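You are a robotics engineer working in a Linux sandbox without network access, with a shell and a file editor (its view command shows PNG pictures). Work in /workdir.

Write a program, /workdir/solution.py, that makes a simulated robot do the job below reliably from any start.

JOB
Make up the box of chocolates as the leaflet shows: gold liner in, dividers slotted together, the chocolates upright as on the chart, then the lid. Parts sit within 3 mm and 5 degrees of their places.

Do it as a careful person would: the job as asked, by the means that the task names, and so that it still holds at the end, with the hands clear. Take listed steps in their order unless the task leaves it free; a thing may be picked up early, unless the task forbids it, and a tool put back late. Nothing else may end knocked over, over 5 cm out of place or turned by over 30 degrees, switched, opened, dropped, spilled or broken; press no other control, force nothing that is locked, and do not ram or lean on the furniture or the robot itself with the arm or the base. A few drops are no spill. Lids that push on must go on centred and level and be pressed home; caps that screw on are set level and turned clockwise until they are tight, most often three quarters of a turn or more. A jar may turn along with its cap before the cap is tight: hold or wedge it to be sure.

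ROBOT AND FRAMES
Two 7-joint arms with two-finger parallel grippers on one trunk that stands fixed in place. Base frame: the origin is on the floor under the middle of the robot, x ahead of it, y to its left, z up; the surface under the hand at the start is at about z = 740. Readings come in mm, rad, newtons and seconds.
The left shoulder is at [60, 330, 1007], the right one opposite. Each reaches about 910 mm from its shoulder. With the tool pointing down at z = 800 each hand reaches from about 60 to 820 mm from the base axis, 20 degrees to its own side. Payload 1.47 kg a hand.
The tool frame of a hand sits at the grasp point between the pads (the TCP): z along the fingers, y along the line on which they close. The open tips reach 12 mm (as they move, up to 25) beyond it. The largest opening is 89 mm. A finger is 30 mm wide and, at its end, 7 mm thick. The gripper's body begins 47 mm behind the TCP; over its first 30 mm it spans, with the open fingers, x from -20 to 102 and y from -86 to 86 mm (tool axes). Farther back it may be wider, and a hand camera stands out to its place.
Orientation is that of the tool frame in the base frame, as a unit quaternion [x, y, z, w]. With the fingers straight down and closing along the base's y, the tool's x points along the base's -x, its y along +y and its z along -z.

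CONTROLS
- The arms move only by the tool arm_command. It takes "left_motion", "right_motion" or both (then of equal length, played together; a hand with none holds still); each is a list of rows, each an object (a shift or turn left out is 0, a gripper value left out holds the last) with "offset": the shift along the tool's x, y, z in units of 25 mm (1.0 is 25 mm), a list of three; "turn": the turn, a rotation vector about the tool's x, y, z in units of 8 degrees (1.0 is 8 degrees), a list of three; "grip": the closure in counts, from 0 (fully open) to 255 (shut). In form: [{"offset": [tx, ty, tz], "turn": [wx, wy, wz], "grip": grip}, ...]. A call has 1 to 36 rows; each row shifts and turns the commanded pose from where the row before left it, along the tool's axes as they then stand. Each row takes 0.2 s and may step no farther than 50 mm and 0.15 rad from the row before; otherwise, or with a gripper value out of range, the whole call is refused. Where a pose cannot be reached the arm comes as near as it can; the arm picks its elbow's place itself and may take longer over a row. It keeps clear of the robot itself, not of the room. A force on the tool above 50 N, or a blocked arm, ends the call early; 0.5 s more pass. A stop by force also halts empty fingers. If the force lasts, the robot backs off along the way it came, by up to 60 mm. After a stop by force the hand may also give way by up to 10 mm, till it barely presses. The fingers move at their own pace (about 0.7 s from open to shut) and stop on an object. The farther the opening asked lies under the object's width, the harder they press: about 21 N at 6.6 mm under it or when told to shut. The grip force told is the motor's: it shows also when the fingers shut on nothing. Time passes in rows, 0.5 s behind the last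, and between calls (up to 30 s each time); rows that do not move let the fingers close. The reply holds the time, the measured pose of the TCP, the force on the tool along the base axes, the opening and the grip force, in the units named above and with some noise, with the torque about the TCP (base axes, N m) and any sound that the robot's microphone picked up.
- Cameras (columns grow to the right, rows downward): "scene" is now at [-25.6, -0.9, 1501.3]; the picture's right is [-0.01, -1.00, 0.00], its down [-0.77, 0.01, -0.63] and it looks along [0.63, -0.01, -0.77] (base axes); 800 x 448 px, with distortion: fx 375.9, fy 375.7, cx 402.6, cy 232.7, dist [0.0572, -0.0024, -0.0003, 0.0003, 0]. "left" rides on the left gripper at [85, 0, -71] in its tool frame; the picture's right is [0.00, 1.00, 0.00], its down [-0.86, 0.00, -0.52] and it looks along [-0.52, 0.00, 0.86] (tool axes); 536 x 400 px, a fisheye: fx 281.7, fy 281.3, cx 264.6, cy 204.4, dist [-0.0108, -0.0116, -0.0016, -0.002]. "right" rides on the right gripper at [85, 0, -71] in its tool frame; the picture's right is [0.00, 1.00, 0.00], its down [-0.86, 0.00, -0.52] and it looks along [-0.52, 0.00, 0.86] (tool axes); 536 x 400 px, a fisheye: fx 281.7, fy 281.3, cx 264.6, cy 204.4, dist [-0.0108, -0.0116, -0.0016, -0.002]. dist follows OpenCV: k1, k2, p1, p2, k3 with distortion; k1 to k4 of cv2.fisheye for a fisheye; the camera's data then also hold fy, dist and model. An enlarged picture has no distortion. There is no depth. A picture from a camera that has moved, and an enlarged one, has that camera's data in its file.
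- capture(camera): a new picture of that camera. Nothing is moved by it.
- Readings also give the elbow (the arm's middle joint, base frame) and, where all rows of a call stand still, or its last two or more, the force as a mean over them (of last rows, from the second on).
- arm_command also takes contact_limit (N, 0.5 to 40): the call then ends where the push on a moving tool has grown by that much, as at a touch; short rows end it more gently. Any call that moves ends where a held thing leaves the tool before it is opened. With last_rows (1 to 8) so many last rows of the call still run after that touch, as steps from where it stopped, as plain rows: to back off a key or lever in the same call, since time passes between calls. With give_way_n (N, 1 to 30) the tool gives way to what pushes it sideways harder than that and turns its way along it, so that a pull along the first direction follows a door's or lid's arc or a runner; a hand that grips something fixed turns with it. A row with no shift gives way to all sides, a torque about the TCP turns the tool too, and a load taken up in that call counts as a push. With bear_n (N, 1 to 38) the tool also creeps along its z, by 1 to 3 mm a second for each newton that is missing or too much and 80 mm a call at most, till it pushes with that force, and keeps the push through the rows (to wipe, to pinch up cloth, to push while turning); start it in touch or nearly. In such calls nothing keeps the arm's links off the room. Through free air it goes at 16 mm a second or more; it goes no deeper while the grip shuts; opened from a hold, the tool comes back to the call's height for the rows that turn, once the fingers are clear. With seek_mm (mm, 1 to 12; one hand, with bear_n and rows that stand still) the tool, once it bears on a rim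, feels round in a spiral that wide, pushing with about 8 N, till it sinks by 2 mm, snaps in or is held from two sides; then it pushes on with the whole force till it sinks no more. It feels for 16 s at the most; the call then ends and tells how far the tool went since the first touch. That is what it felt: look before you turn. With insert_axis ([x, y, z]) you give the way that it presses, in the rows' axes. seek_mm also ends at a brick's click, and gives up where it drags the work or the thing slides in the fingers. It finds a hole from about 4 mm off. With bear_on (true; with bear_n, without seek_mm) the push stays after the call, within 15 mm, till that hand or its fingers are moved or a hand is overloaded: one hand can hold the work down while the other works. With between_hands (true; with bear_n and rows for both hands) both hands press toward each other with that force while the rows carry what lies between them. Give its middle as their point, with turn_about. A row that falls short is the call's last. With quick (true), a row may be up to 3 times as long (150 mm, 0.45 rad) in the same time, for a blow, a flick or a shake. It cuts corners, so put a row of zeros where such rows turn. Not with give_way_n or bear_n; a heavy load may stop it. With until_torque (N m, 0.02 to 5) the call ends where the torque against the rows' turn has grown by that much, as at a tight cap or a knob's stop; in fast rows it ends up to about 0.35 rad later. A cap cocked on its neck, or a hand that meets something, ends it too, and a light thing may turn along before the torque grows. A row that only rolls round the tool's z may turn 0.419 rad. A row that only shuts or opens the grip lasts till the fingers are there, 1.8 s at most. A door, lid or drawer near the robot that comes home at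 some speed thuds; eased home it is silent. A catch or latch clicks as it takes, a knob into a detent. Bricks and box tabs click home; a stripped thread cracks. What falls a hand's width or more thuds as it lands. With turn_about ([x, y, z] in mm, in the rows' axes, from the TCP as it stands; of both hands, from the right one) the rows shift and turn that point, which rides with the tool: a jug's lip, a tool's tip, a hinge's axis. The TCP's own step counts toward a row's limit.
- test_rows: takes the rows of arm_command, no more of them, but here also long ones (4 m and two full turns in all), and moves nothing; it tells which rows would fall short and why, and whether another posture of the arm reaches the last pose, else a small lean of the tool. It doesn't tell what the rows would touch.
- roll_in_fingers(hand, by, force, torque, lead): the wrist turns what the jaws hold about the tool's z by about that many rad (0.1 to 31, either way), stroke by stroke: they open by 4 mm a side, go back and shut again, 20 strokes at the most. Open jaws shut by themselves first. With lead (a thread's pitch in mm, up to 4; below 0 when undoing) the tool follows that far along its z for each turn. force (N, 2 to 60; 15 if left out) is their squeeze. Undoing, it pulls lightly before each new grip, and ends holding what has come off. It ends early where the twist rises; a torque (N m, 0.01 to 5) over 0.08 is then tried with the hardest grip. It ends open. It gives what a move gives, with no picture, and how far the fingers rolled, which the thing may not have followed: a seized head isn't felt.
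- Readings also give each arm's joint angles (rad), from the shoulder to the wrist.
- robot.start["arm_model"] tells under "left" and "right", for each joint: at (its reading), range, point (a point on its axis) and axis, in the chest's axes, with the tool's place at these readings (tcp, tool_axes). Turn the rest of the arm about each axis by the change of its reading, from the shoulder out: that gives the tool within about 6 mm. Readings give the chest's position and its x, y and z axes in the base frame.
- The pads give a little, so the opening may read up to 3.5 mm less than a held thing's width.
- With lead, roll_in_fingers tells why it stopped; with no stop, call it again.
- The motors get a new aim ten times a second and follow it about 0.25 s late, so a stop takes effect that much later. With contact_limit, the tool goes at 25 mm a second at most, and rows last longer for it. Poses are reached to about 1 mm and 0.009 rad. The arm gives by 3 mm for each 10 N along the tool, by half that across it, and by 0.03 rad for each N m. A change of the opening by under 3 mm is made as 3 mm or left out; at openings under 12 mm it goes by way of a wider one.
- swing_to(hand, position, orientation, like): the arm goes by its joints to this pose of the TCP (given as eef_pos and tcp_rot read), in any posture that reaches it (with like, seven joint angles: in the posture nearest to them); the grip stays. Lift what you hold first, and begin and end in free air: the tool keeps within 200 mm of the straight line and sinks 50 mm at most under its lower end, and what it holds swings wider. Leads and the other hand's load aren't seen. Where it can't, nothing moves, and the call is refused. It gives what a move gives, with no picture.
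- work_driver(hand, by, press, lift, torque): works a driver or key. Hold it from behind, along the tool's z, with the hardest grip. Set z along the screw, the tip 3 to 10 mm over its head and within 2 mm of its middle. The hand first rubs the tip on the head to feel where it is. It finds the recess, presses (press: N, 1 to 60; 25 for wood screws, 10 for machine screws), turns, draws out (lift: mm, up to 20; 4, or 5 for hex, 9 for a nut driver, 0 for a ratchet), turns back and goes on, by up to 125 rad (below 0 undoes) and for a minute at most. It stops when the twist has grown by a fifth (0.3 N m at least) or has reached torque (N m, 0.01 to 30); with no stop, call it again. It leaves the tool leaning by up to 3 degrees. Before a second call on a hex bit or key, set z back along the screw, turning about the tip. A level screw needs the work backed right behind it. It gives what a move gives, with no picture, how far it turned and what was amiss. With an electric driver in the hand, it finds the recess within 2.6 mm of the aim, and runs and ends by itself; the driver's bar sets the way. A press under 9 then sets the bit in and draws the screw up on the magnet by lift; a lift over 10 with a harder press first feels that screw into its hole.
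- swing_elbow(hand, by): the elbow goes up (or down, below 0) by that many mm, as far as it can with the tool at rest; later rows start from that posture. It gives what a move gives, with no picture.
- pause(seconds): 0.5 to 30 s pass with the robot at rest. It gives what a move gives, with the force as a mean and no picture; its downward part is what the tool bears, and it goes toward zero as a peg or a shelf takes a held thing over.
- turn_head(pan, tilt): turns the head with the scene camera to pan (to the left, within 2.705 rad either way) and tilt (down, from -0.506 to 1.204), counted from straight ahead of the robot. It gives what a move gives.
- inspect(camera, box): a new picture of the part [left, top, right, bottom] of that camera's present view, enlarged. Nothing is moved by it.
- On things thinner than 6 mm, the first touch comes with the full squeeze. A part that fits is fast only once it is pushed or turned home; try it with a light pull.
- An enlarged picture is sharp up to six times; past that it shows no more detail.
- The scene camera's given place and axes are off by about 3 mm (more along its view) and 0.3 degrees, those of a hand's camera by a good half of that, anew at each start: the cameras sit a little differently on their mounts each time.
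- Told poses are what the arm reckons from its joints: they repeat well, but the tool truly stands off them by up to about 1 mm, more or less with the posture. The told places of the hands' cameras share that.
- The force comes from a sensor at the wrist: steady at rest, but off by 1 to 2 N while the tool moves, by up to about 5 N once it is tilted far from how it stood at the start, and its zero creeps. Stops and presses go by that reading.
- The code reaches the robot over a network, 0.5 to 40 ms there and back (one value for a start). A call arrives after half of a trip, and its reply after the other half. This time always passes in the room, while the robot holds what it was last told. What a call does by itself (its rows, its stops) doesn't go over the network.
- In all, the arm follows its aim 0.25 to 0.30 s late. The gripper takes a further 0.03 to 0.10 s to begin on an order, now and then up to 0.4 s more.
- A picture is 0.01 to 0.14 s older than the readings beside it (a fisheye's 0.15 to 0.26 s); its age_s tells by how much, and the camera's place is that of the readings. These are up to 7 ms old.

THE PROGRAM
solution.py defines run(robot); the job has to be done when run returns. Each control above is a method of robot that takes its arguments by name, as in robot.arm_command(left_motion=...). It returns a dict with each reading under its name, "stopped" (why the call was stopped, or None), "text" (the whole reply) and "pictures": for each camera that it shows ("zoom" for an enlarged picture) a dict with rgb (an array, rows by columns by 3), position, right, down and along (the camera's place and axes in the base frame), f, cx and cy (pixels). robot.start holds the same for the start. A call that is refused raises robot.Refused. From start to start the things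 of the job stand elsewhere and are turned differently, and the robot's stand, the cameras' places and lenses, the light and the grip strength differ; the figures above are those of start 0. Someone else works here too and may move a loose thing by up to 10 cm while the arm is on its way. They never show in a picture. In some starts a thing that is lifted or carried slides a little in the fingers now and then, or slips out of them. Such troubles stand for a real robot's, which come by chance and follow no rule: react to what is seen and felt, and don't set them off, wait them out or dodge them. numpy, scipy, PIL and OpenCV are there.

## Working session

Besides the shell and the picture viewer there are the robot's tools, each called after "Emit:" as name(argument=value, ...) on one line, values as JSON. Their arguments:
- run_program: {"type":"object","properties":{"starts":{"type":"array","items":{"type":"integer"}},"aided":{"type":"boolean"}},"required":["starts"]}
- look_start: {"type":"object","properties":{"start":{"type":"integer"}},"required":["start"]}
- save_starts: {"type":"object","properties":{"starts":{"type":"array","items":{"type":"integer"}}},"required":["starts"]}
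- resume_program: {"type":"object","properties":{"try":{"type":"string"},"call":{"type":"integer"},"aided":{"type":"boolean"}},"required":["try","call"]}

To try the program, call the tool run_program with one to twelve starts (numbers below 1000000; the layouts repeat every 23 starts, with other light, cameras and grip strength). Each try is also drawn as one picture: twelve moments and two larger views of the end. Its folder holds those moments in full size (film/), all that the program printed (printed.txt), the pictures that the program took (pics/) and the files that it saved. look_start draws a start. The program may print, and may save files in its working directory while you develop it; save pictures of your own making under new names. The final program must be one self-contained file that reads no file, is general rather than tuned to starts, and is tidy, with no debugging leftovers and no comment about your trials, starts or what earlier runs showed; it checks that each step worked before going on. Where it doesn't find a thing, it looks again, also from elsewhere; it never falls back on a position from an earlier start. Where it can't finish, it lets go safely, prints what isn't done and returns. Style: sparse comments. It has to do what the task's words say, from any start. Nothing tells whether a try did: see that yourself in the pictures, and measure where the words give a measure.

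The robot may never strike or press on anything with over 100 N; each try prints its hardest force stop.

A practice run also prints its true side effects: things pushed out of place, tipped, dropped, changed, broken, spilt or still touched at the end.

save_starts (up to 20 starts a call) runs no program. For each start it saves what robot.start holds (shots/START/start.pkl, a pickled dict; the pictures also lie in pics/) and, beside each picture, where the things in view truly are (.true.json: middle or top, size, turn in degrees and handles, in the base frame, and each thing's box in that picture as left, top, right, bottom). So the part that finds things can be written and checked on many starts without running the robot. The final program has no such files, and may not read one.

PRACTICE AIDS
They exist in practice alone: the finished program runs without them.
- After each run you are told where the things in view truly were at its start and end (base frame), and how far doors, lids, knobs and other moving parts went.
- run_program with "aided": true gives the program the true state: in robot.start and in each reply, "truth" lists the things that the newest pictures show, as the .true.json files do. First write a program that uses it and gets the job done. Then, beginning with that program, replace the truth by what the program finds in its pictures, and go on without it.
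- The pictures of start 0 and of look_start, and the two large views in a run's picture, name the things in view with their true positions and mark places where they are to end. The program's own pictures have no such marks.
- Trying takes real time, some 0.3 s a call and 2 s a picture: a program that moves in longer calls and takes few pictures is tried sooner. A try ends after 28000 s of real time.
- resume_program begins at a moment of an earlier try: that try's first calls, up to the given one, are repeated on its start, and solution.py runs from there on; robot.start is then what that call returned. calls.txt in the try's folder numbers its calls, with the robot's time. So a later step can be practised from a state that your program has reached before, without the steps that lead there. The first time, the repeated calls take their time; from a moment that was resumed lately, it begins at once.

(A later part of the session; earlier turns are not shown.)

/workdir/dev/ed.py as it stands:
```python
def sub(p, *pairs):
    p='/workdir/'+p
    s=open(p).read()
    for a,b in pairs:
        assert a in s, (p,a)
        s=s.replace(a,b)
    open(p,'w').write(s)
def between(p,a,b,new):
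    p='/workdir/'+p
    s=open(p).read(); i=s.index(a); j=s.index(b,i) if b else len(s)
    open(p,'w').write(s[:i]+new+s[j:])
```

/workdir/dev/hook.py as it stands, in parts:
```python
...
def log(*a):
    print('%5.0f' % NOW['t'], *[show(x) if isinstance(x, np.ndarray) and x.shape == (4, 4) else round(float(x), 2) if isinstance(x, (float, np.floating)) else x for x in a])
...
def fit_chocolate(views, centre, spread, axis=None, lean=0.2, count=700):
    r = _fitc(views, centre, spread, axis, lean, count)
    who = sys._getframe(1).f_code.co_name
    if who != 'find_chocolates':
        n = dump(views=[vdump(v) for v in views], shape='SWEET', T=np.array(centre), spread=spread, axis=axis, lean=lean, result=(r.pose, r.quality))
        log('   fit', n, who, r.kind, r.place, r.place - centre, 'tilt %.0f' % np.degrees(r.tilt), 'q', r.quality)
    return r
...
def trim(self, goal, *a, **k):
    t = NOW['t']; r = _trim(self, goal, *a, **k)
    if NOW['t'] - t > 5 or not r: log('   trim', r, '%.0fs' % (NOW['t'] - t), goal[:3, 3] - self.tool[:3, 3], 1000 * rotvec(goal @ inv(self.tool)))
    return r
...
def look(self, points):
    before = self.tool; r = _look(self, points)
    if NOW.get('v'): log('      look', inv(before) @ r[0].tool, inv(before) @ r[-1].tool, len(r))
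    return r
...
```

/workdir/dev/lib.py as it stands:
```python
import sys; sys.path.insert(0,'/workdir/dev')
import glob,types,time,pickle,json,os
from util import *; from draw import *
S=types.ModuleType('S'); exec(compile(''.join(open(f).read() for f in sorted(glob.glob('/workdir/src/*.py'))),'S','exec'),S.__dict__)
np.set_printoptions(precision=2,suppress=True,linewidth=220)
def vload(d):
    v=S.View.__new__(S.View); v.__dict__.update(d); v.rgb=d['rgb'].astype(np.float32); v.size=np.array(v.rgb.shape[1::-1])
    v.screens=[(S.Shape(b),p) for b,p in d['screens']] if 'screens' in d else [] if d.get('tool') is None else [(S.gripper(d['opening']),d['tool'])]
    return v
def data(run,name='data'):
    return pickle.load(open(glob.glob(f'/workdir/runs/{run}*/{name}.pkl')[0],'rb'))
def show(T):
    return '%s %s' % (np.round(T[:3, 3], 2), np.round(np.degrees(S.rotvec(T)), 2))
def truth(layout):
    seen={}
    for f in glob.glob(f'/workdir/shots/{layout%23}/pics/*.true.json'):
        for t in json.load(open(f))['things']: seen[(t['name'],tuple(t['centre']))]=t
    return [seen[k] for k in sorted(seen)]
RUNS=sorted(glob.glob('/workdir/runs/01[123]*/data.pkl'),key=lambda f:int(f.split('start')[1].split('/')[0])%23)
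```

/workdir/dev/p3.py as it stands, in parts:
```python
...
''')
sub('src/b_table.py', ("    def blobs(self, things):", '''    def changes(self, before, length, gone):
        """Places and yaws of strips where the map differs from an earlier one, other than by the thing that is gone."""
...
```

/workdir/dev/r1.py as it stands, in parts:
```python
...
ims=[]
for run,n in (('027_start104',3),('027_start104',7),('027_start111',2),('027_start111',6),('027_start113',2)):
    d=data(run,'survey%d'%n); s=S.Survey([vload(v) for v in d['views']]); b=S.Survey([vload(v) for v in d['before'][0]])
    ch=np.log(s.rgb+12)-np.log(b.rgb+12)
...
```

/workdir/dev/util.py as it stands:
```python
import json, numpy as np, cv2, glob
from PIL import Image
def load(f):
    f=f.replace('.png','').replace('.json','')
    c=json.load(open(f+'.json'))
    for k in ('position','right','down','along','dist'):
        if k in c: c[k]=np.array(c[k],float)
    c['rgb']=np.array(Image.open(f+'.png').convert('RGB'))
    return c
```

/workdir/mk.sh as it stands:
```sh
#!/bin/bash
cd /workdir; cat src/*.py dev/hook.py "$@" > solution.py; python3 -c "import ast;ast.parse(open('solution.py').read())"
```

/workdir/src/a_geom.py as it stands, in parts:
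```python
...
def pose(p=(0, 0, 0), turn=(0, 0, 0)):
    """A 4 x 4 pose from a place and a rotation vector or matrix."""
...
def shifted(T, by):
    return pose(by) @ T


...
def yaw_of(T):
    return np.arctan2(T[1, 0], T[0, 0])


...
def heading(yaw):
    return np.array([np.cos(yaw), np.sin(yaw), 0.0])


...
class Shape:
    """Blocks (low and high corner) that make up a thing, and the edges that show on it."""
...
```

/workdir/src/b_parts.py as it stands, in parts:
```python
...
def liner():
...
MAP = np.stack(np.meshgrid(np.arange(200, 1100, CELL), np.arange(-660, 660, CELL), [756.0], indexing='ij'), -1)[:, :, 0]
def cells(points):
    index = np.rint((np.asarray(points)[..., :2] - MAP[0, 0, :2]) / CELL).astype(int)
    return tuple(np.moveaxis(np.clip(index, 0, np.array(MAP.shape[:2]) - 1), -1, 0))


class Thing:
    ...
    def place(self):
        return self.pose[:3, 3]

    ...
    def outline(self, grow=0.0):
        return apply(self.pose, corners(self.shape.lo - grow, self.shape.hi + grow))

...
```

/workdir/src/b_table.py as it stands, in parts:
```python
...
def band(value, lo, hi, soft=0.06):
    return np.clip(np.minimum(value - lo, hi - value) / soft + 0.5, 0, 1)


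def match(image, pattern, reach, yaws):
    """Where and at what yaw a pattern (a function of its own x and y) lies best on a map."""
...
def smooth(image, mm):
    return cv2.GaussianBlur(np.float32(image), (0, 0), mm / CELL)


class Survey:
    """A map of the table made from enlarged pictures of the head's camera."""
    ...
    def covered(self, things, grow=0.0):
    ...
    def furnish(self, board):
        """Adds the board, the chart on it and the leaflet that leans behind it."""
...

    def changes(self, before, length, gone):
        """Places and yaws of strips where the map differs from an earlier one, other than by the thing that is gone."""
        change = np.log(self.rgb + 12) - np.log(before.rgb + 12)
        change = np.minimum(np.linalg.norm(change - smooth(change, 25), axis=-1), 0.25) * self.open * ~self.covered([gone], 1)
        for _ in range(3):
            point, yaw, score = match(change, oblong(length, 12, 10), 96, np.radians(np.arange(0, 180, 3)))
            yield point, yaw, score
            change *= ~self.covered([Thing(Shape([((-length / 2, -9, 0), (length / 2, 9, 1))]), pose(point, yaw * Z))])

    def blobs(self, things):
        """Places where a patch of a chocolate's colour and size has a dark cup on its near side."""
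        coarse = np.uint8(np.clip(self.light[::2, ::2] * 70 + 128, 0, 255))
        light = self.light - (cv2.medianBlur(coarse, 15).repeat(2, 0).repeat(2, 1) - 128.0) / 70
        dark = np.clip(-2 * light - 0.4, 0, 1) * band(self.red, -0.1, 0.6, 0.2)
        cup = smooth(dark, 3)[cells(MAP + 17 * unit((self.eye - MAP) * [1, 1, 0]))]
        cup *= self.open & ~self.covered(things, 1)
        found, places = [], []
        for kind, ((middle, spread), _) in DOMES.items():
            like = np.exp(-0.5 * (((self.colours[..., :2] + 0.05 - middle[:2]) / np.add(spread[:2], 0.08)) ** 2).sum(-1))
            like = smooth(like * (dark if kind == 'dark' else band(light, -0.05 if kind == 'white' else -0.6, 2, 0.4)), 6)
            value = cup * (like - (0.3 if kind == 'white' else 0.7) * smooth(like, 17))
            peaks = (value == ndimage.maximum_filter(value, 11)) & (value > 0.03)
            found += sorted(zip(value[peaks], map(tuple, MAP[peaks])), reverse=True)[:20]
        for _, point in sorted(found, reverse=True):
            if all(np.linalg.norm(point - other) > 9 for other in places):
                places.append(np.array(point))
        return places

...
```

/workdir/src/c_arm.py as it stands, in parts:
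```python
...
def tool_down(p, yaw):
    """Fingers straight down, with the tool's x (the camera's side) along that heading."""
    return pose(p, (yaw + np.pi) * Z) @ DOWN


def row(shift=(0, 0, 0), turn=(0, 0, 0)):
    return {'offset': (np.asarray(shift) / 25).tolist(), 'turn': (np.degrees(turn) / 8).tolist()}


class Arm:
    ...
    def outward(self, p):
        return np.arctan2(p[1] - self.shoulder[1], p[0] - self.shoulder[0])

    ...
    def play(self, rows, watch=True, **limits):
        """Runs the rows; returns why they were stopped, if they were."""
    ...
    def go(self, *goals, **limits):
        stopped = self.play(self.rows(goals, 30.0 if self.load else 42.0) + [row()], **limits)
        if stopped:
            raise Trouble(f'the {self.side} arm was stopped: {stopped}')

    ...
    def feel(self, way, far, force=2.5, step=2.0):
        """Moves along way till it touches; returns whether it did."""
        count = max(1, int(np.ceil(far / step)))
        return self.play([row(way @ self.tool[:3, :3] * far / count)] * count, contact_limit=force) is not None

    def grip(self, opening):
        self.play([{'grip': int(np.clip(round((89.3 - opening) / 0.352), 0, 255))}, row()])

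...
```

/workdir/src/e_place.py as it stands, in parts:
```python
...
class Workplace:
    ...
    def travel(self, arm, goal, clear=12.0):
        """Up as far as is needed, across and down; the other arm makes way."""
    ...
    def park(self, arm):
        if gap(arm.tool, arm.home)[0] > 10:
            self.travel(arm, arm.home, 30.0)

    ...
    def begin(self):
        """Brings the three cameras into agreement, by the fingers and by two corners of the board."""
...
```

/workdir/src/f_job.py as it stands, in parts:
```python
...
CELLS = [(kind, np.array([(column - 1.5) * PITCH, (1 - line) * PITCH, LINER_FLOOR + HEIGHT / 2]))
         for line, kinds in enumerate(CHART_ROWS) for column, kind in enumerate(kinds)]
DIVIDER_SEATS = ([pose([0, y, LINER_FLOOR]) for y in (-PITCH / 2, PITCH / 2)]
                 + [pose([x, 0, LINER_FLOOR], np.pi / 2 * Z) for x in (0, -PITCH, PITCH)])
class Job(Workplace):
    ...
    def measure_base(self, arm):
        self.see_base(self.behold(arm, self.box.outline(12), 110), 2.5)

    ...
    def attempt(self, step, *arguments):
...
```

View /workdir/dev/m1.png

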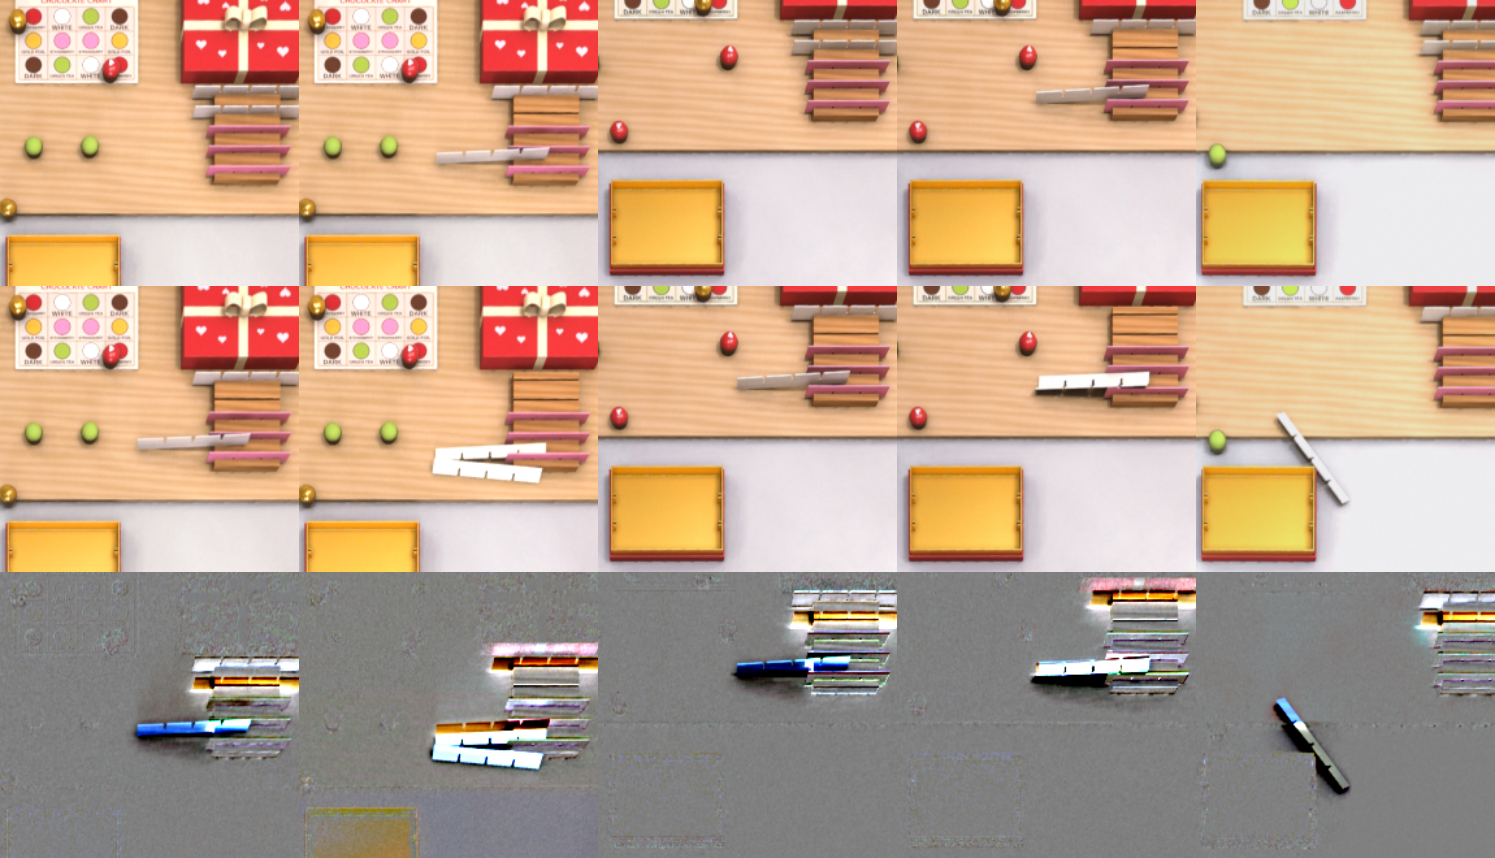

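```bash
cd /workdir/dev && python3 - <<'E'
from ed import *
between('src/b_table.py','    def changes(self','    def blobs(self','''    def changes(self, before, gone, near):
        """Places and yaws of strips near a point where the map differs from an earlier one, but for the strip that is gone."""
        change = np.log(self.rgb + 12) - np.log(before.rgb + 12)
        change = np.linalg.norm(smooth(change - ndimage.median_filter(change[::4, ::4], (11, 11, 1))[
            np.ix_(*[np.arange(n) // 4 for n in MAP.shape[:2]])], 1.5), axis=-1)
        change = band(change, 0.08, np.inf, 0.1) * self.open * ~self.covered([gone], 4)
        change *= np.linalg.norm(MAP - near, axis=-1) < 330
        half = gone.shape.hi[0]
        for _ in range(3):
            point, yaw, score = match(change, lambda x, y: (abs(y) < 14) * np.cos(y / 9) * np.where(abs(x) < half, 1, -0.5 * (abs(x) < half + 12)),
                                      100, np.radians(np.arange(0, 180, 2)))
            yield point, yaw, score
            change *= ~self.covered([Thing(Shape([((-half, -9, 0), (half, 9, 1))]), pose(point, yaw * Z))])

''')
E
cat > r2.py <<'E'
from lib import *
ims=[]
for run,ns in (('027_start104',(3,7,11,15,16,19)),('027_start111',(2,6,10,14,18)),('027_start113',(2,6,10,11,12,13,15))):
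  for n in ns:
    d=data(run,'survey%d'%n)
    if not d['before']: continue
    s=S.Survey([vload(v) for v in d['views']]); b=S.Survey([vload(v) for v in d['before'][0]]); s.furnish(d['board'])
    gone=S.Thing(getattr(S,d['before'][1]),d['before'][2])
    t=time.time(); c=list(s.changes(b,gone,gone.place+[-60,100,0]))
    print(run,n,[round(float(x[2]),2) for x in c],'%.1f'%(time.time()-t))
    im=np.uint8(np.clip(s.rgb,0,255)).copy()
    for (p,y,sc),col in zip(c,((0,0,255),(0,160,0),(0,0,0))):
        if sc<0.1: continue
        e=[tuple(int(v) for v in S.cells(p+k*S.heading(y)*gone.shape.hi[0])[::-1]) for k in (-1,1)]
        cv2.line(im,*e,col,1)
    i,j=S.cells(gone.place)
    ims.append(cv2.resize(im[i-140:i+50,j-50:j+150][::-1,::-1],None,fx=1.3,fy=1.3))
while len(ims)%6: ims.append(ims[0]*0)
cv2.imwrite('m1.png',np.vstack([np.hstack(ims[i:i+6]) for i in range(0,len(ims),6)])[...,::-1])
E
python3 r2.py
```

```text
027_start104 3 [0.95, 0.75, 0.55] 1.1
027_start104 7 [0.97, 0.94, 0.69] 1.0
027_start104 11 [0.34, 0.24, 0.14] 1.1
027_start104 15 [0.97, 0.34, 0.09] 1.0
027_start104 16 [0.96, 0.72, 0.68] 1.1
027_start104 19 [0.35, 0.25, 0.19] 1.1
027_start111 2 [0.95, 0.66, 0.65] 1.0
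027_start111 6 [0.95, 0.79, 0.58] 1.0
027_start111 10 [0.87, 0.76, 0.72] 1.0
027_start111 14 [0.94, 0.65, 0.6] 1.0
027_start111 18 [0.42, 0.31, 0.23] 1.0
027_start113 2 [0.87, 0.78, 0.36] 1.0
027_start113 6 [0.96, 0.54, 0.48] 1.0
027_start113 10 [0.92, 0.75, 0.62] 1.0
027_start113 11 [0.46, 0.38, 0.38] 1.1
027_start113 12 [0.92, 0.58, 0.47] 1.1
027_start113 13 [0.92, 0.82, 0.78] 1.0
027_start113 15 [0.93, 0.92, 0.67] 1.0
```

View /workdir/dev/m1.png

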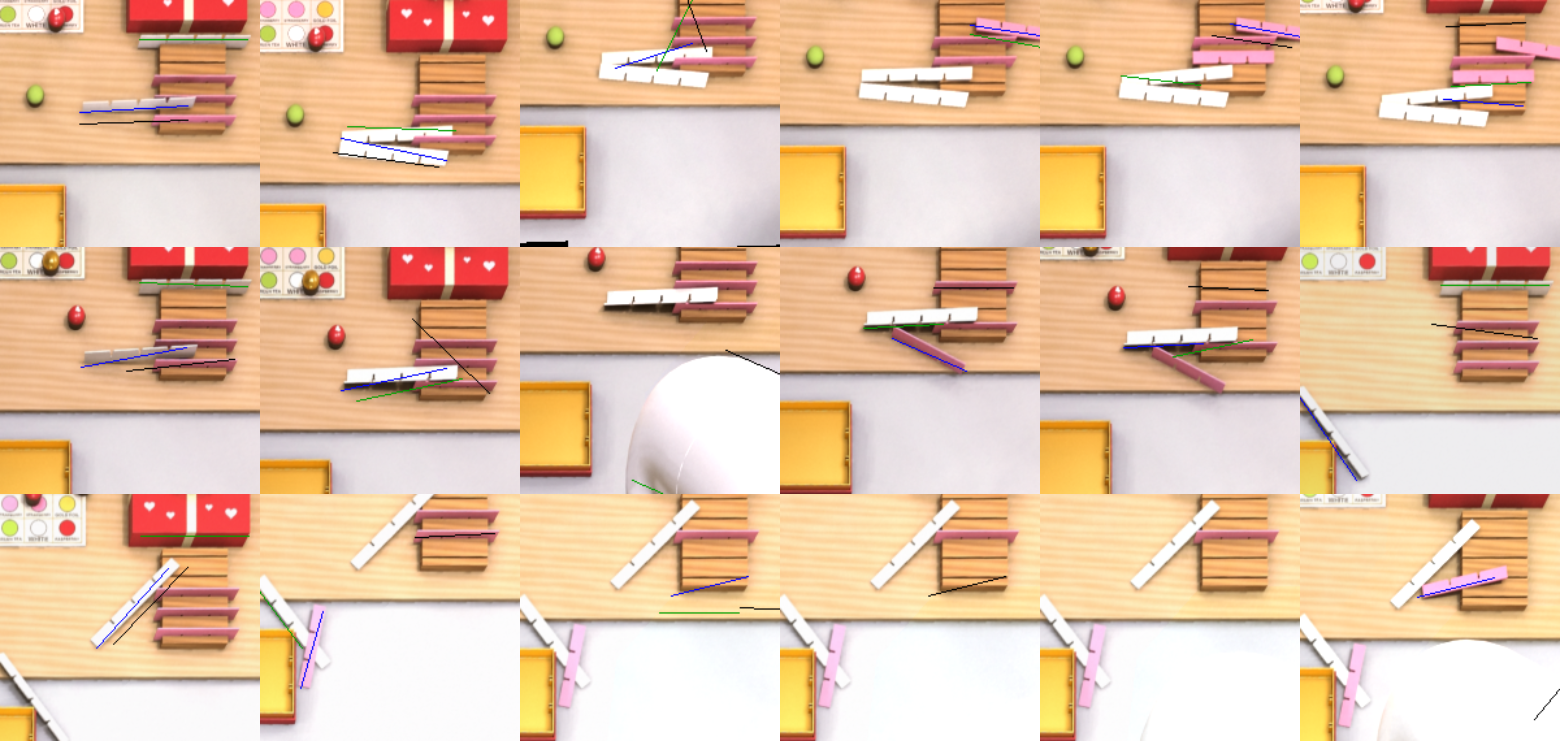

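```bash
cd /workdir/dev && python3 - <<'E'
from ed import *
between('src/b_table.py','    def changes(self','    def blobs(self','''    def changes(self, before, gone, near):
        """Places and yaws of straight edges near a point that weren't there before a divider was taken from its place."""
        def edges(image):
            return np.linalg.norm(np.gradient(smooth(image, 1.5), axis=(0, 1)), axis=(0, -1))

        now, half = np.log(self.rgb + 12), gone.shape.hi[0]
        change = np.minimum(edges(now), edges(now - np.log(before.rgb + 12)))
        change = change / (change + 0.06) * self.open * ~self.covered([gone], 4) * (np.linalg.norm(MAP - near, axis=-1) < 330)
        for _ in range(3):
            point, yaw, score = match(change, lambda x, y: np.exp(-y * y / 8) * np.where(abs(x) < half, 1, -1.0 * (abs(x) < half + 12)),
                                      100, np.radians(np.arange(0, 180, 2)))
            yield point, yaw, score
            change *= ~self.covered([Thing(Shape([((-half, -22, 0), (half, 22, 1))]), pose(point, yaw * Z))])

''')
E
python3 r2.py; sed -n '/660.63/,$p' ../runs/027_start113/log.txt | grep -v 'touch\|stop \|look_round' | cut -c1-190 | head -60
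```

```text
027_start104 3 [0.65, 0.53, 0.4] 1.0
027_start104 7 [0.73, 0.6, 0.58] 1.0
027_start104 11 [0.47, 0.38, 0.31] 1.0
027_start104 15 [0.75, 0.19, 0.19] 1.0
027_start104 16 [0.75, 0.64, 0.42] 1.1
027_start104 19 [0.47, 0.41, 0.39] 1.0
027_start111 2 [0.63, 0.59, 0.56] 1.0
027_start111 6 [0.77, 0.51, 0.49] 1.1
027_start111 10 [0.75, 0.55, 0.51] 1.1
027_start111 14 [0.67, 0.51, 0.41] 1.1
027_start111 18 [0.55, 0.41, 0.39] 1.0
027_start113 2 [0.75, 0.57, 0.36] 1.1
027_start113 6 [0.7, 0.49, 0.43] 1.0
027_start113 10 [0.68, 0.51, 0.42] 1.0
027_start113 11 [0.5, 0.45, 0.39] 1.0
027_start113 12 [0.5, 0.5, 0.46] 1.0
027_start113 13 [0.58, 0.51, 0.47] 1.0
027_start113 15 [0.75, 0.67, 0.64] 1.0
  599 fit_divider short divider [ 660.63 -330.93  752.94]
  607    fit #57 locate SHORT [-1.37 27.26  0.45] [-0.55 -0.01  0.16] q 1.0
  610    fit #58 locate SHORT [-0.37 -0.14  0.57] [-0.15  0.03  0.08] q 1.0
  610    fit #59 locate SHORT [-0.07  0.02 -0.35] [0.14 0.09 0.02] q 0.97
  618   picked right w 2.1 N 24.2 split [ 0.    0.01 -0.   -1.57] stretch 555 turn None
  618 DROP at row 0 of 16
  618   TROUBLE the short divider slipped in the fingers
  628 fit_divider short divider [ 687.46 -328.52  773.8 ]
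  638    fit #60 strip 3 s
  638   seek [ 654.11 -327.76  768.94] -90.0 0.07 [ 649.85 -338.9   754.52] [ 63.5  -66.35 -72.63] 83.99 0.7
  648    fit #61 strip 4 s
  648   seek [ 735.51 -313.39  768.94] 90.0 0.04 [ 744.02 -307.36  768.89] [116.33 116.96  20.18] 160.4 0.68
  654    fit #62 strip 3 s
  654   seek [ 711.92 -348.76  768.94] 90.0 0.03 [ 714.55 -333.16  769.18] [-13.78 -14.38  89.77] 17.92 0.72
  661    fit #63 strip 3 s
  661   seek [ 676.09 -254.67  756.96] 135.0 0.01 [ 675.13 -248.98  760.72] [ 66.28 157.72  25.53] 161.64 0.89
  671    fit #64 locate SHORT [ 3.61 -0.35 -0.32] [-5.12  0.08 -0.42] q 0.94
  674    fit #65 locate SHORT [ 0.02  5.12 -3.33] [22.64  0.87  2.08] q 0.64
  674   TROUBLE the short divider is not where it was
  683 fit_divider short divider [ 670.28 -248.7   769.46]
  693    fit #66 strip 3 s
  693   seek [ 654.11 -327.76  768.94] -90.0 0.07 [ 654.72 -341.43  751.18] [ 119.56 -118.91  -16.46] 164.65 0.78
  704    fit #67 strip 4 s
  704   seek [ 735.51 -313.39  768.94] 90.0 0.04 [ 743.42 -308.27  770.58] [-12.52 -15.11  89.64] 17.66 0.85
  708    fit #68 locate SHORT [ 1.96 -0.11 -0.5 ] [-3.8  -0.06  0.15] q 0.68
  708   TROUBLE the short divider is not where it was
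  720 fit_divider short divider [ 746.14 -308.    762.01]
  729    fit #69 strip 3 s
  729   seek [ 654.11 -327.76  768.94] -90.0 0.07 [ 659.29 -348.09  767.99] [-12.29  11.9  -89.09] 15.42 0.54
  740    fit #70 strip 3 s
  740   seek [ 735.51 -313.39  768.94] 90.0 0.04 [ 743.75 -307.69  770.87] [116.48 117.23  20.78] 160.37 0.73
  746    fit #71 strip 4 s
  746   seek [ 711.92 -348.76  768.94] 90.0 0.02 [ 712.97 -344.12  772.67] [-11.38 -12.52  89.76] 15.23 0.68
  761    fit #72 strip 3 s
  761   seek [ 380.81 -641.    749.  ] 153.0 0.01 [ 386.27 -642.01  750.58] [ -41.79 -174.29   11.35] 172.74 0.0
  761   TROUBLE the short divider doesn't show
  761 GAVE UP
  775 fit_divider short divider [ 690.63 -330.93  752.94]
  782    fit #73 locate SHORT [-1.18 -2.8   1.23] [0.1  0.03 0.07] q 1.0
  785    fit #74 locate SHORT [-1.63 -0.27 -0.4 ] [-0.2  -0.04  0.21] q 1.0
  785    fit #75 locate SHORT [ 0.07 -0.02  0.75] [-0.13  0.09 -0.07] q 0.93
  793   picked right w 2.1 N 24.0 split [ 0.    0.   -0.   -1.57] stretch 553 turn None
  793 DROP at row 4 of 18
  795   TROUBLE the short divider slipped in the fingers
  804 fit_divider short divider [ 609.42 -204.11  793.22]
  814    fit #76 strip 3 s
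  814   seek [ 683.83 -327.76  768.94] -90.0 0.07 [ 685.31 -345.48  766.93] [ 13.49 -12.97 -89.04] 16.87 0.54
  823    fit #77 strip 3 s
  823   seek [ 843.95 -506.38  756.9 ] 138.0 0.03 [ 841.12 -516.61  757.11] [-26.13 -68.14 126.38] 57.13 0.1
  830    fit #78 strip 4 s
  830   seek [ 925.88 -612.74  749.  ] 117.0 0.03 [ 925.54 -612.58  749.06] [ -0.07   1.7  118.62] 1.41 0.0
  839    fit #79 strip 3 s
  839   seek [ 704.06 -325.18  768.94] 90.0 0.01 [ 716.23 -312.87  763.81] [116.5  117.19  22.65] 159.58 0.73
  839   TROUBLE the short divider doesn't show
  852 fit_divider short divider
  862    fit #80 strip 3 s
  862   seek [ 683.83 -327.76  768.94] -90.0 0.07 [ 694.23 -322.34  757.54] [-80.04  80.03 -61.16] 104.92 0.65
  870    fit #81 strip 3 s
  870   seek [ 469.63 -661.19  749.  ] 0.0 0.0 [ 475.45 -663.    748.62] [-168.06    1.73   -0.26] 168.07 0.0
  878    fit #82 strip 3 s
```

View /workdir/dev/m1.png

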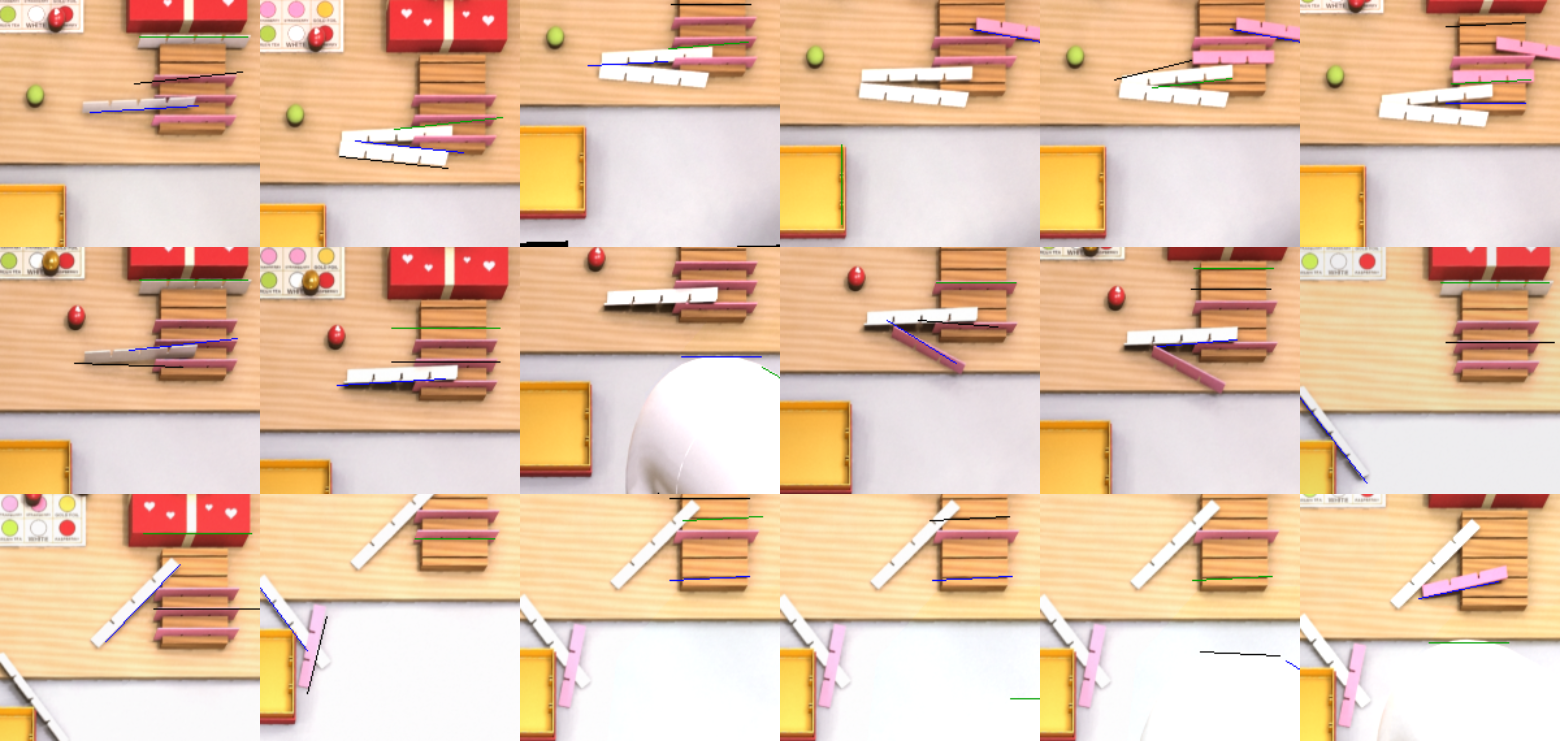

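```bash
cd /workdir && cat dev/e20.py; grep -n "elbow\|joint" runs/027_start111/calls.txt | head -3; head -c 600 runs/027_start111/calls.txt; for d in runs/025_start1*; do echo $d; grep -h "TROUBLE" $d/log.txt | sed 's/^ *[0-9]* *TROUBLE//' | sort | uniq -c | tr '\n' ';'; echo; done
```

```text
def snap(arm, name, pts):
    for i, v in enumerate(arm.look(pts)): cv2.imwrite(f'{name}_{i}.png', v.rgb[..., ::-1])
def work(self):
    self.begin()
    self.attempt(self.station_box)
    self.attempt(self.fit_liner)
    for divider, seat in zip(self.dividers, DIVIDER_SEATS):
        self.attempt(self.fit_divider, divider, seat)
    for k in range(3):
        self.attempt(self.next_chocolate)
    arm = self.arms[0]
    for k, (sweet, index) in enumerate([(s, i) for s, i in self.packed.items() if i is not None]):
        cell = self.liner.pose @ pose(CELLS[index][1]); c = cell[:3, 3]; yaw = yaw_of(cell) + np.pi / 2 * round((arm.outward(c) - yaw_of(cell)) / (np.pi / 2))
        def see(what):
            self.travel(arm, tool_down(c + 80 * Z, yaw), 0.0)
            found = fit_chocolate(arm.look(sweet.outline(16)), c, [3, 3, 0.05], Z, 0.05)
            log(what, found.place - c, 'tilt', np.degrees(found.tilt)); return found.place
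        p = see('first')
        for target, force in (((4, 4, 0), 1.5), ((0, 0, 0), 2.5)):
            arm.grip(0)
            arm.go(tool_down(p + (10.5 + 24.7 + 5) * Z, yaw)); arm.feel(-Z, 9, force, 1.0)
            log('top at', arm.tool[2, 3] - 24.7 - c[2], arm.force)
            d = (c + target - p) * [1, 1, 0]; a = arm.tool[:3, 3].copy()
            arm.play([row(d @ arm.tool[:3, :3] / 4)] * 4); log('dragged', arm.tool[:3, 3] - a, arm.force)
            arm.go(shifted(arm.tool, 10 * Z)); arm.grip(40); p = see('after drag')
        for opening in (30, 24.7):
            arm.grip(opening); w = arm.opening
            arm.go(tool_down(c + (10.5 + 25.4 + 4) * Z, yaw)); arm.trim(tool_down(c + (10.5 + 25.4 + 4) * Z, yaw), [0.25, 0.25, 1], 0.007)
            arm.feel(-Z, 14, 2.5, 1.0)
            log('opening', w, 'tips over centre', arm.tool[2, 3] - 25.4 - c[2], arm.force)
            if opening == 30: arm.go(shifted(arm.tool, 1.0 * Z))
            arm.grip(14 if opening == 30 else 20); log('shut', arm.opening, arm.squeeze, arm.force)
            r = arm.play([row(-2 * Z)] * 5 + [row()]); log('lifted', arm.opening, arm.squeeze, arm.force, r)
            snap(arm, f'x{k}_{int(opening)}', sweet.outline(30))
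            arm.feel(-Z, 9, 2.5, 1.0); arm.grip(25); arm.go(shifted(arm.tool, 20 * Z)); arm.grip(40); p = see('after grip')
    self.attempt(self.fit_lid)
    for arm in self.arms: self.park(arm)
Job.work = work
1 1.0 s arm_command
2 1.0 s inspect
3 1.0 s inspect
4 2.4 s arm_command
5 2.4 s inspect
6 3.4 s arm_command
7 3.4 s inspect
8 3.4 s inspect
9 4.8 s arm_command
10 4.8 s inspect
11 5.9 s turn_head
12 5.9 s capture
13 13.1 s arm_command
14 20.2 s arm_command
15 20.2 s inspect
16 20.3 s inspect
17 20.3 s inspect
18 20.3 s inspect
19 20.3 s inspect
20 20.4 s inspect
21 23.7 s arm_command
22 23.7 s inspect
23 26.5 s arm_command
24 29.0 s arm_command
25 29.0 s inspect
26 38.1 s arm_command
27 38.1 s inspect
28 39.5 s arm_command
29 41.1 s arm_command
30 41.1 s inspect
31 42.5 s arm_command
32 43.7 sruns/025_start104
      4  the box is not where it was;
runs/025_start105
      1  no hand can take the chocolate;      4  the box is not where it was;      3  the long divider is not in the fingers;      1  the long divider slipped in the fingers;      3  the short divider is not where it was;      1  the short divider slipped in the fingers;
runs/025_start106
      4  a chocolate is not where it was;      1  the chocolate slipped in the fingers;
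runs/025_start107
      4  the box is not where it was;
runs/025_start108
      4  the box is not where it was;
runs/025_start109
      2  a chocolate is not where it was;      2  no hand can take the long divider;      4  the box is not where it was;      1  the liner slipped in the fingers;      4  the long divider doesn't go home;      1  the long divider is not where it was;      1  the long divider slipped in the fingers;      3  the short divider is not where it was;      1  the short divider slipped in the fingers;
runs/025_start110
      4  no hand can take the chocolate;      1  the long divider doesn't go home;
runs/025_start111
      4  a chocolate is not where it was;
runs/025_start112
      4  the box is not where it was;      1  the chocolate is not in the fingers;      1  the chocolate slipped in the fingers;      3  the short divider is not in the fingers;      1  the short divider slipped in the fingers;
runs/025_start113
      1  a chocolate is not where it was;      4  the box is not where it was;      1  the liner doesn't go home;
runs/025_start114
      4  the box is not where it was;      1  the chocolate is not in the fingers;      2  the chocolate slipped in the fingers;      3  the short divider is not where it was;      1  the short divider slipped in the fingers;
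runs/025_start115
      1  a chocolate is not where it was;      4  the box is not where it was;
```

```bash
cd /workdir && cat > dev/e22.py <<'E'

def snap(arm, name, pts):
    for i, v in enumerate(arm.look(pts)): cv2.imwrite(f'{name}_{i}.png', v.rgb[..., ::-1])
def work(self):
    self.begin()
    self.attempt(self.station_box)
    self.attempt(self.fit_liner)
    for divider, seat in zip(self.dividers, DIVIDER_SEATS):
        self.attempt(self.fit_divider, divider, seat)
    true = [c[1].copy() for c in CELLS]
    for k, off in enumerate(((0, 0), (0, 0), (5, 0), (-4, 4.5))):
        for c, t in zip(CELLS, true): c[1][:] = t + [*off, 0]
        while sum(i is not None for i in self.packed.values()) <= k: self.attempt(self.next_chocolate)
    for c, t in zip(CELLS, true): c[1][:] = t
    arm = self.arms[0]
    for k, (sweet, index) in enumerate([(s, i) for s, i in self.packed.items() if i is not None]):
        self.measure_base(arm)
        cell = self.liner.pose @ pose(CELLS[index][1]); c = cell[:3, 3]; yaw0 = yaw_of(cell) + np.pi / 2 * round((arm.outward(c) - yaw_of(cell)) / (np.pi / 2))
        log('CELL', index, CELLS[index][1], 'liner yaw', np.degrees(yaw_of(cell)))
        def see(what):
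            arm.grip(40); self.travel(arm, tool_down(c + 80 * Z, yaw), 0.0)
            found = fit_chocolate(arm.look(sweet.outline(16)), c, [3, 3, 0.05], Z, 0.05)
            log('    ', what, found.place - c, 'tilt', np.degrees(found.tilt)); return found.place
        for yaw, opening in ((yaw0, 25), (yaw0 + np.pi / 2, 25), (yaw0, 22 + 4.5 * (k % 2)), (yaw0 + np.pi / 2, 22 + 4.5 * (k % 2))):
            p = see('before')
            arm.grip(opening); w = arm.opening
            T = tool_down(c + (10.5 + 25.4 + 4) * Z, yaw)
            arm.go(T); arm.trim(T, [0.2, 0.2, 1], 0.005, 25)
            hist = []
            for i in range(6):
                arm.feel(-Z, max(0.1, arm.tool[2, 3] - 25.4 - c[2] + 3.5), 2.5, 1.0); arm.play([row()] * 2)
                hist.append((round(arm.tool[2, 3] - 25.4 - c[2], 1), round(arm.force[2], 1), arm.opening))
                if arm.tool[2, 3] - 25.4 - c[2] < -2.5 or arm.force[2] > 14: break
            log('  closing along', arm.tool[:2, 1], 'opening', w, 'off', (arm.tool[:3, 3] - c)[:2], [tuple(map(float, h)) for h in hist], arm.force)
            arm.grip(19); log('    shut', arm.opening, arm.squeeze, arm.force)
            z = arm.tool[2, 3]
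            r = arm.play([row(-2 * Z)] * 8 + [row()]); log('    lifted', arm.opening, arm.squeeze, arm.force, r)
            snap(arm, f'x{k}_{int(opening)}_{int(yaw != yaw0)}', sweet.outline(50))
            arm.feel(-Z, arm.tool[2, 3] - (c[2] + 7.6 + 25.4 + 2), 2.5, 1.0); arm.grip(34); arm.go(shifted(arm.tool, 20 * Z))
        see('last')
    for arm in self.arms: self.park(arm)
Job.work = work
E
./mk.sh dev/e22.py
```

```text
(no output)
```

Emit:
run_program(starts=[104,107])

```text
start 104: the program ran to its end; ended at 428 s after 333 calls; force stops 0; side effects: none; picture: runs/028_start104/film.png
truly, at the start (base frame, mm): red box bottom middle [438.0, -38.0, 752.0], turned -86.0 degrees; gold liner middle [737.0, 230.0, 758.0], turned -90.0 degrees; long divider middle [620.0, -280.0, 762.0], turned -90.0 degrees; long divider middle [650.0, -280.0, 762.0], turned -90.0 degrees; short divider middle [530.0, -280.0, 762.0], turned -90.0 degrees; short divider middle [560.0, -280.0, 762.0], turned -90.0 degrees; short divider middle [590.0, -280.0, 762.0], turned -90.0 degrees; raspberry chocolate middle [613.0, 205.0, 758.0], turned 133.0 degrees; white chocolate middle [363.0, 230.0, 750.0], turned -30.0 degrees; green tea chocolate middle [570.0, 46.0, 758.0], turned -106.0 degrees; dark chocolate middle [560.0, 375.0, 758.0], turned -90.0 degrees; gold foil chocolate middle [476.0, 86.0, 758.0], turned 36.0 degrees; strawberry chocolate middle [537.0, 242.0, 758.0], turned 118.0 degrees; strawberry chocolate middle [450.0, 239.0, 750.0], turned 178.0 degrees; gold foil chocolate middle [761.0, 70.0, 760.0], turned 156.0 degrees; dark chocolate middle [649.0, 380.0, 758.0], turned 83.0 degrees
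truly, at the end (base frame, mm): red box bottom middle [368.0, 1.0, 746.0], turned -90.0 degrees; gold liner middle [368.0, 1.0, 753.0], turned -90.0 degrees; long divider middle [389.0, 2.0, 755.0], turned -90.0 degrees; long divider middle [347.0, 1.0, 755.0], turned -90.0 degrees; short divider middle [368.0, 1.0, 755.0], turned -180.0 degrees; short divider middle [368.0, -41.0, 755.0], turned -180.0 degrees; short divider middle [368.0, 44.0, 755.0], turned -180.0 degrees; raspberry chocolate middle [613.0, 205.0, 758.0], turned 133.0 degrees; white chocolate middle [363.0, 230.0, 750.0], turned -30.0 degrees; green tea chocolate middle [325.0, 27.0, 756.0], turned -89.0 degrees; dark chocolate middle [560.0, 375.0, 758.0], turned -90.0 degrees; gold foil chocolate middle [368.0, 64.0, 756.0], turned 24.0 degrees; strawberry chocolate middle [537.0, 242.0, 758.0], turned 118.0 degrees; strawberry chocolate middle [450.0, 239.0, 750.0], turned 178.0 degrees; gold foil chocolate middle [761.0, 70.0, 760.0], turned 156.0 degrees; dark chocolate middle [649.0, 380.0, 758.0], turned 83.0 degrees

start 107: the program ran to its end; ended at 1142 s after 899 calls; force stops 0; side effects: none; picture: runs/028_start107/film.png
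truly, at the start (base frame, mm): red box bottom middle [585.0, -1.0, 756.0], turned 69.0 degrees; gold liner middle [737.0, 280.0, 758.0], turned -90.0 degrees; long divider middle [620.0, -230.0, 762.0], turned -90.0 degrees; long divider middle [650.0, -230.0, 762.0], turned -90.0 degrees; short divider middle [530.0, -230.0, 762.0], turned -90.0 degrees; short divider middle [560.0, -230.0, 762.0], turned -90.0 degrees; short divider middle [590.0, -230.0, 762.0], turned -90.0 degrees; raspberry chocolate middle [506.0, 225.0, 758.0], turned -23.0 degrees; white chocolate middle [477.0, 352.0, 758.0], turned 125.0 degrees; green tea chocolate middle [589.0, 261.0, 758.0], turned -52.0 degrees; dark chocolate middle [499.0, 438.0, 758.0], turned 139.0 degrees; gold foil chocolate middle [367.0, 84.0, 750.0], turned 90.0 degrees; strawberry chocolate middle [556.0, 357.0, 758.0], turned 98.0 degrees; strawberry chocolate middle [496.0, 292.0, 758.0], turned -122.0 degrees; gold foil chocolate middle [775.0, 8.0, 760.0], turned -34.0 degrees; dark chocolate middle [597.0, 444.0, 758.0], turned 78.0 degrees
truly, at the end (base frame, mm): red box bottom middle [568.0, -1.0, 754.0], turned 90.0 degrees; gold liner middle [569.0, 0.0, 761.0], turned -90.0 degrees; long divider middle [590.0, 0.0, 763.0], turned -90.0 degrees; long divider middle [548.0, 0.0, 763.0], turned -90.0 degrees; short divider middle [569.0, 0.0, 763.0], turned 179.0 degrees; short divider middle [569.0, -42.0, 763.0], turned 179.0 degrees; short divider middle [569.0, 42.0, 763.0], turned 180.0 degrees; raspberry chocolate middle [506.0, 225.0, 758.0], turned -23.0 degrees; white chocolate middle [477.0, 352.0, 758.0], turned 125.0 degrees; green tea chocolate middle [589.0, 261.0, 758.0],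 turned -52.0 degrees; dark chocolate middle [499.0, 438.0, 758.0], turned 139.0 degrees; gold foil chocolate middle [568.0, -62.0, 764.0], turned 78.0 degrees; strawberry chocolate middle [556.0, 357.0, 758.0], turned 98.0 degrees; strawberry chocolate middle [496.0, 292.0, 758.0], turned -122.0 degrees; gold foil chocolate middle [569.0, 63.0, 764.0], turned -34.0 degrees; dark chocolate middle [597.0, 444.0, 758.0], turned 78.0 degrees
[ WARN:0@380.886] global loadsave.cpp:1063 imwrite_ Unsupported depth image for selected encoder is fallbacked to CV_8U.
```

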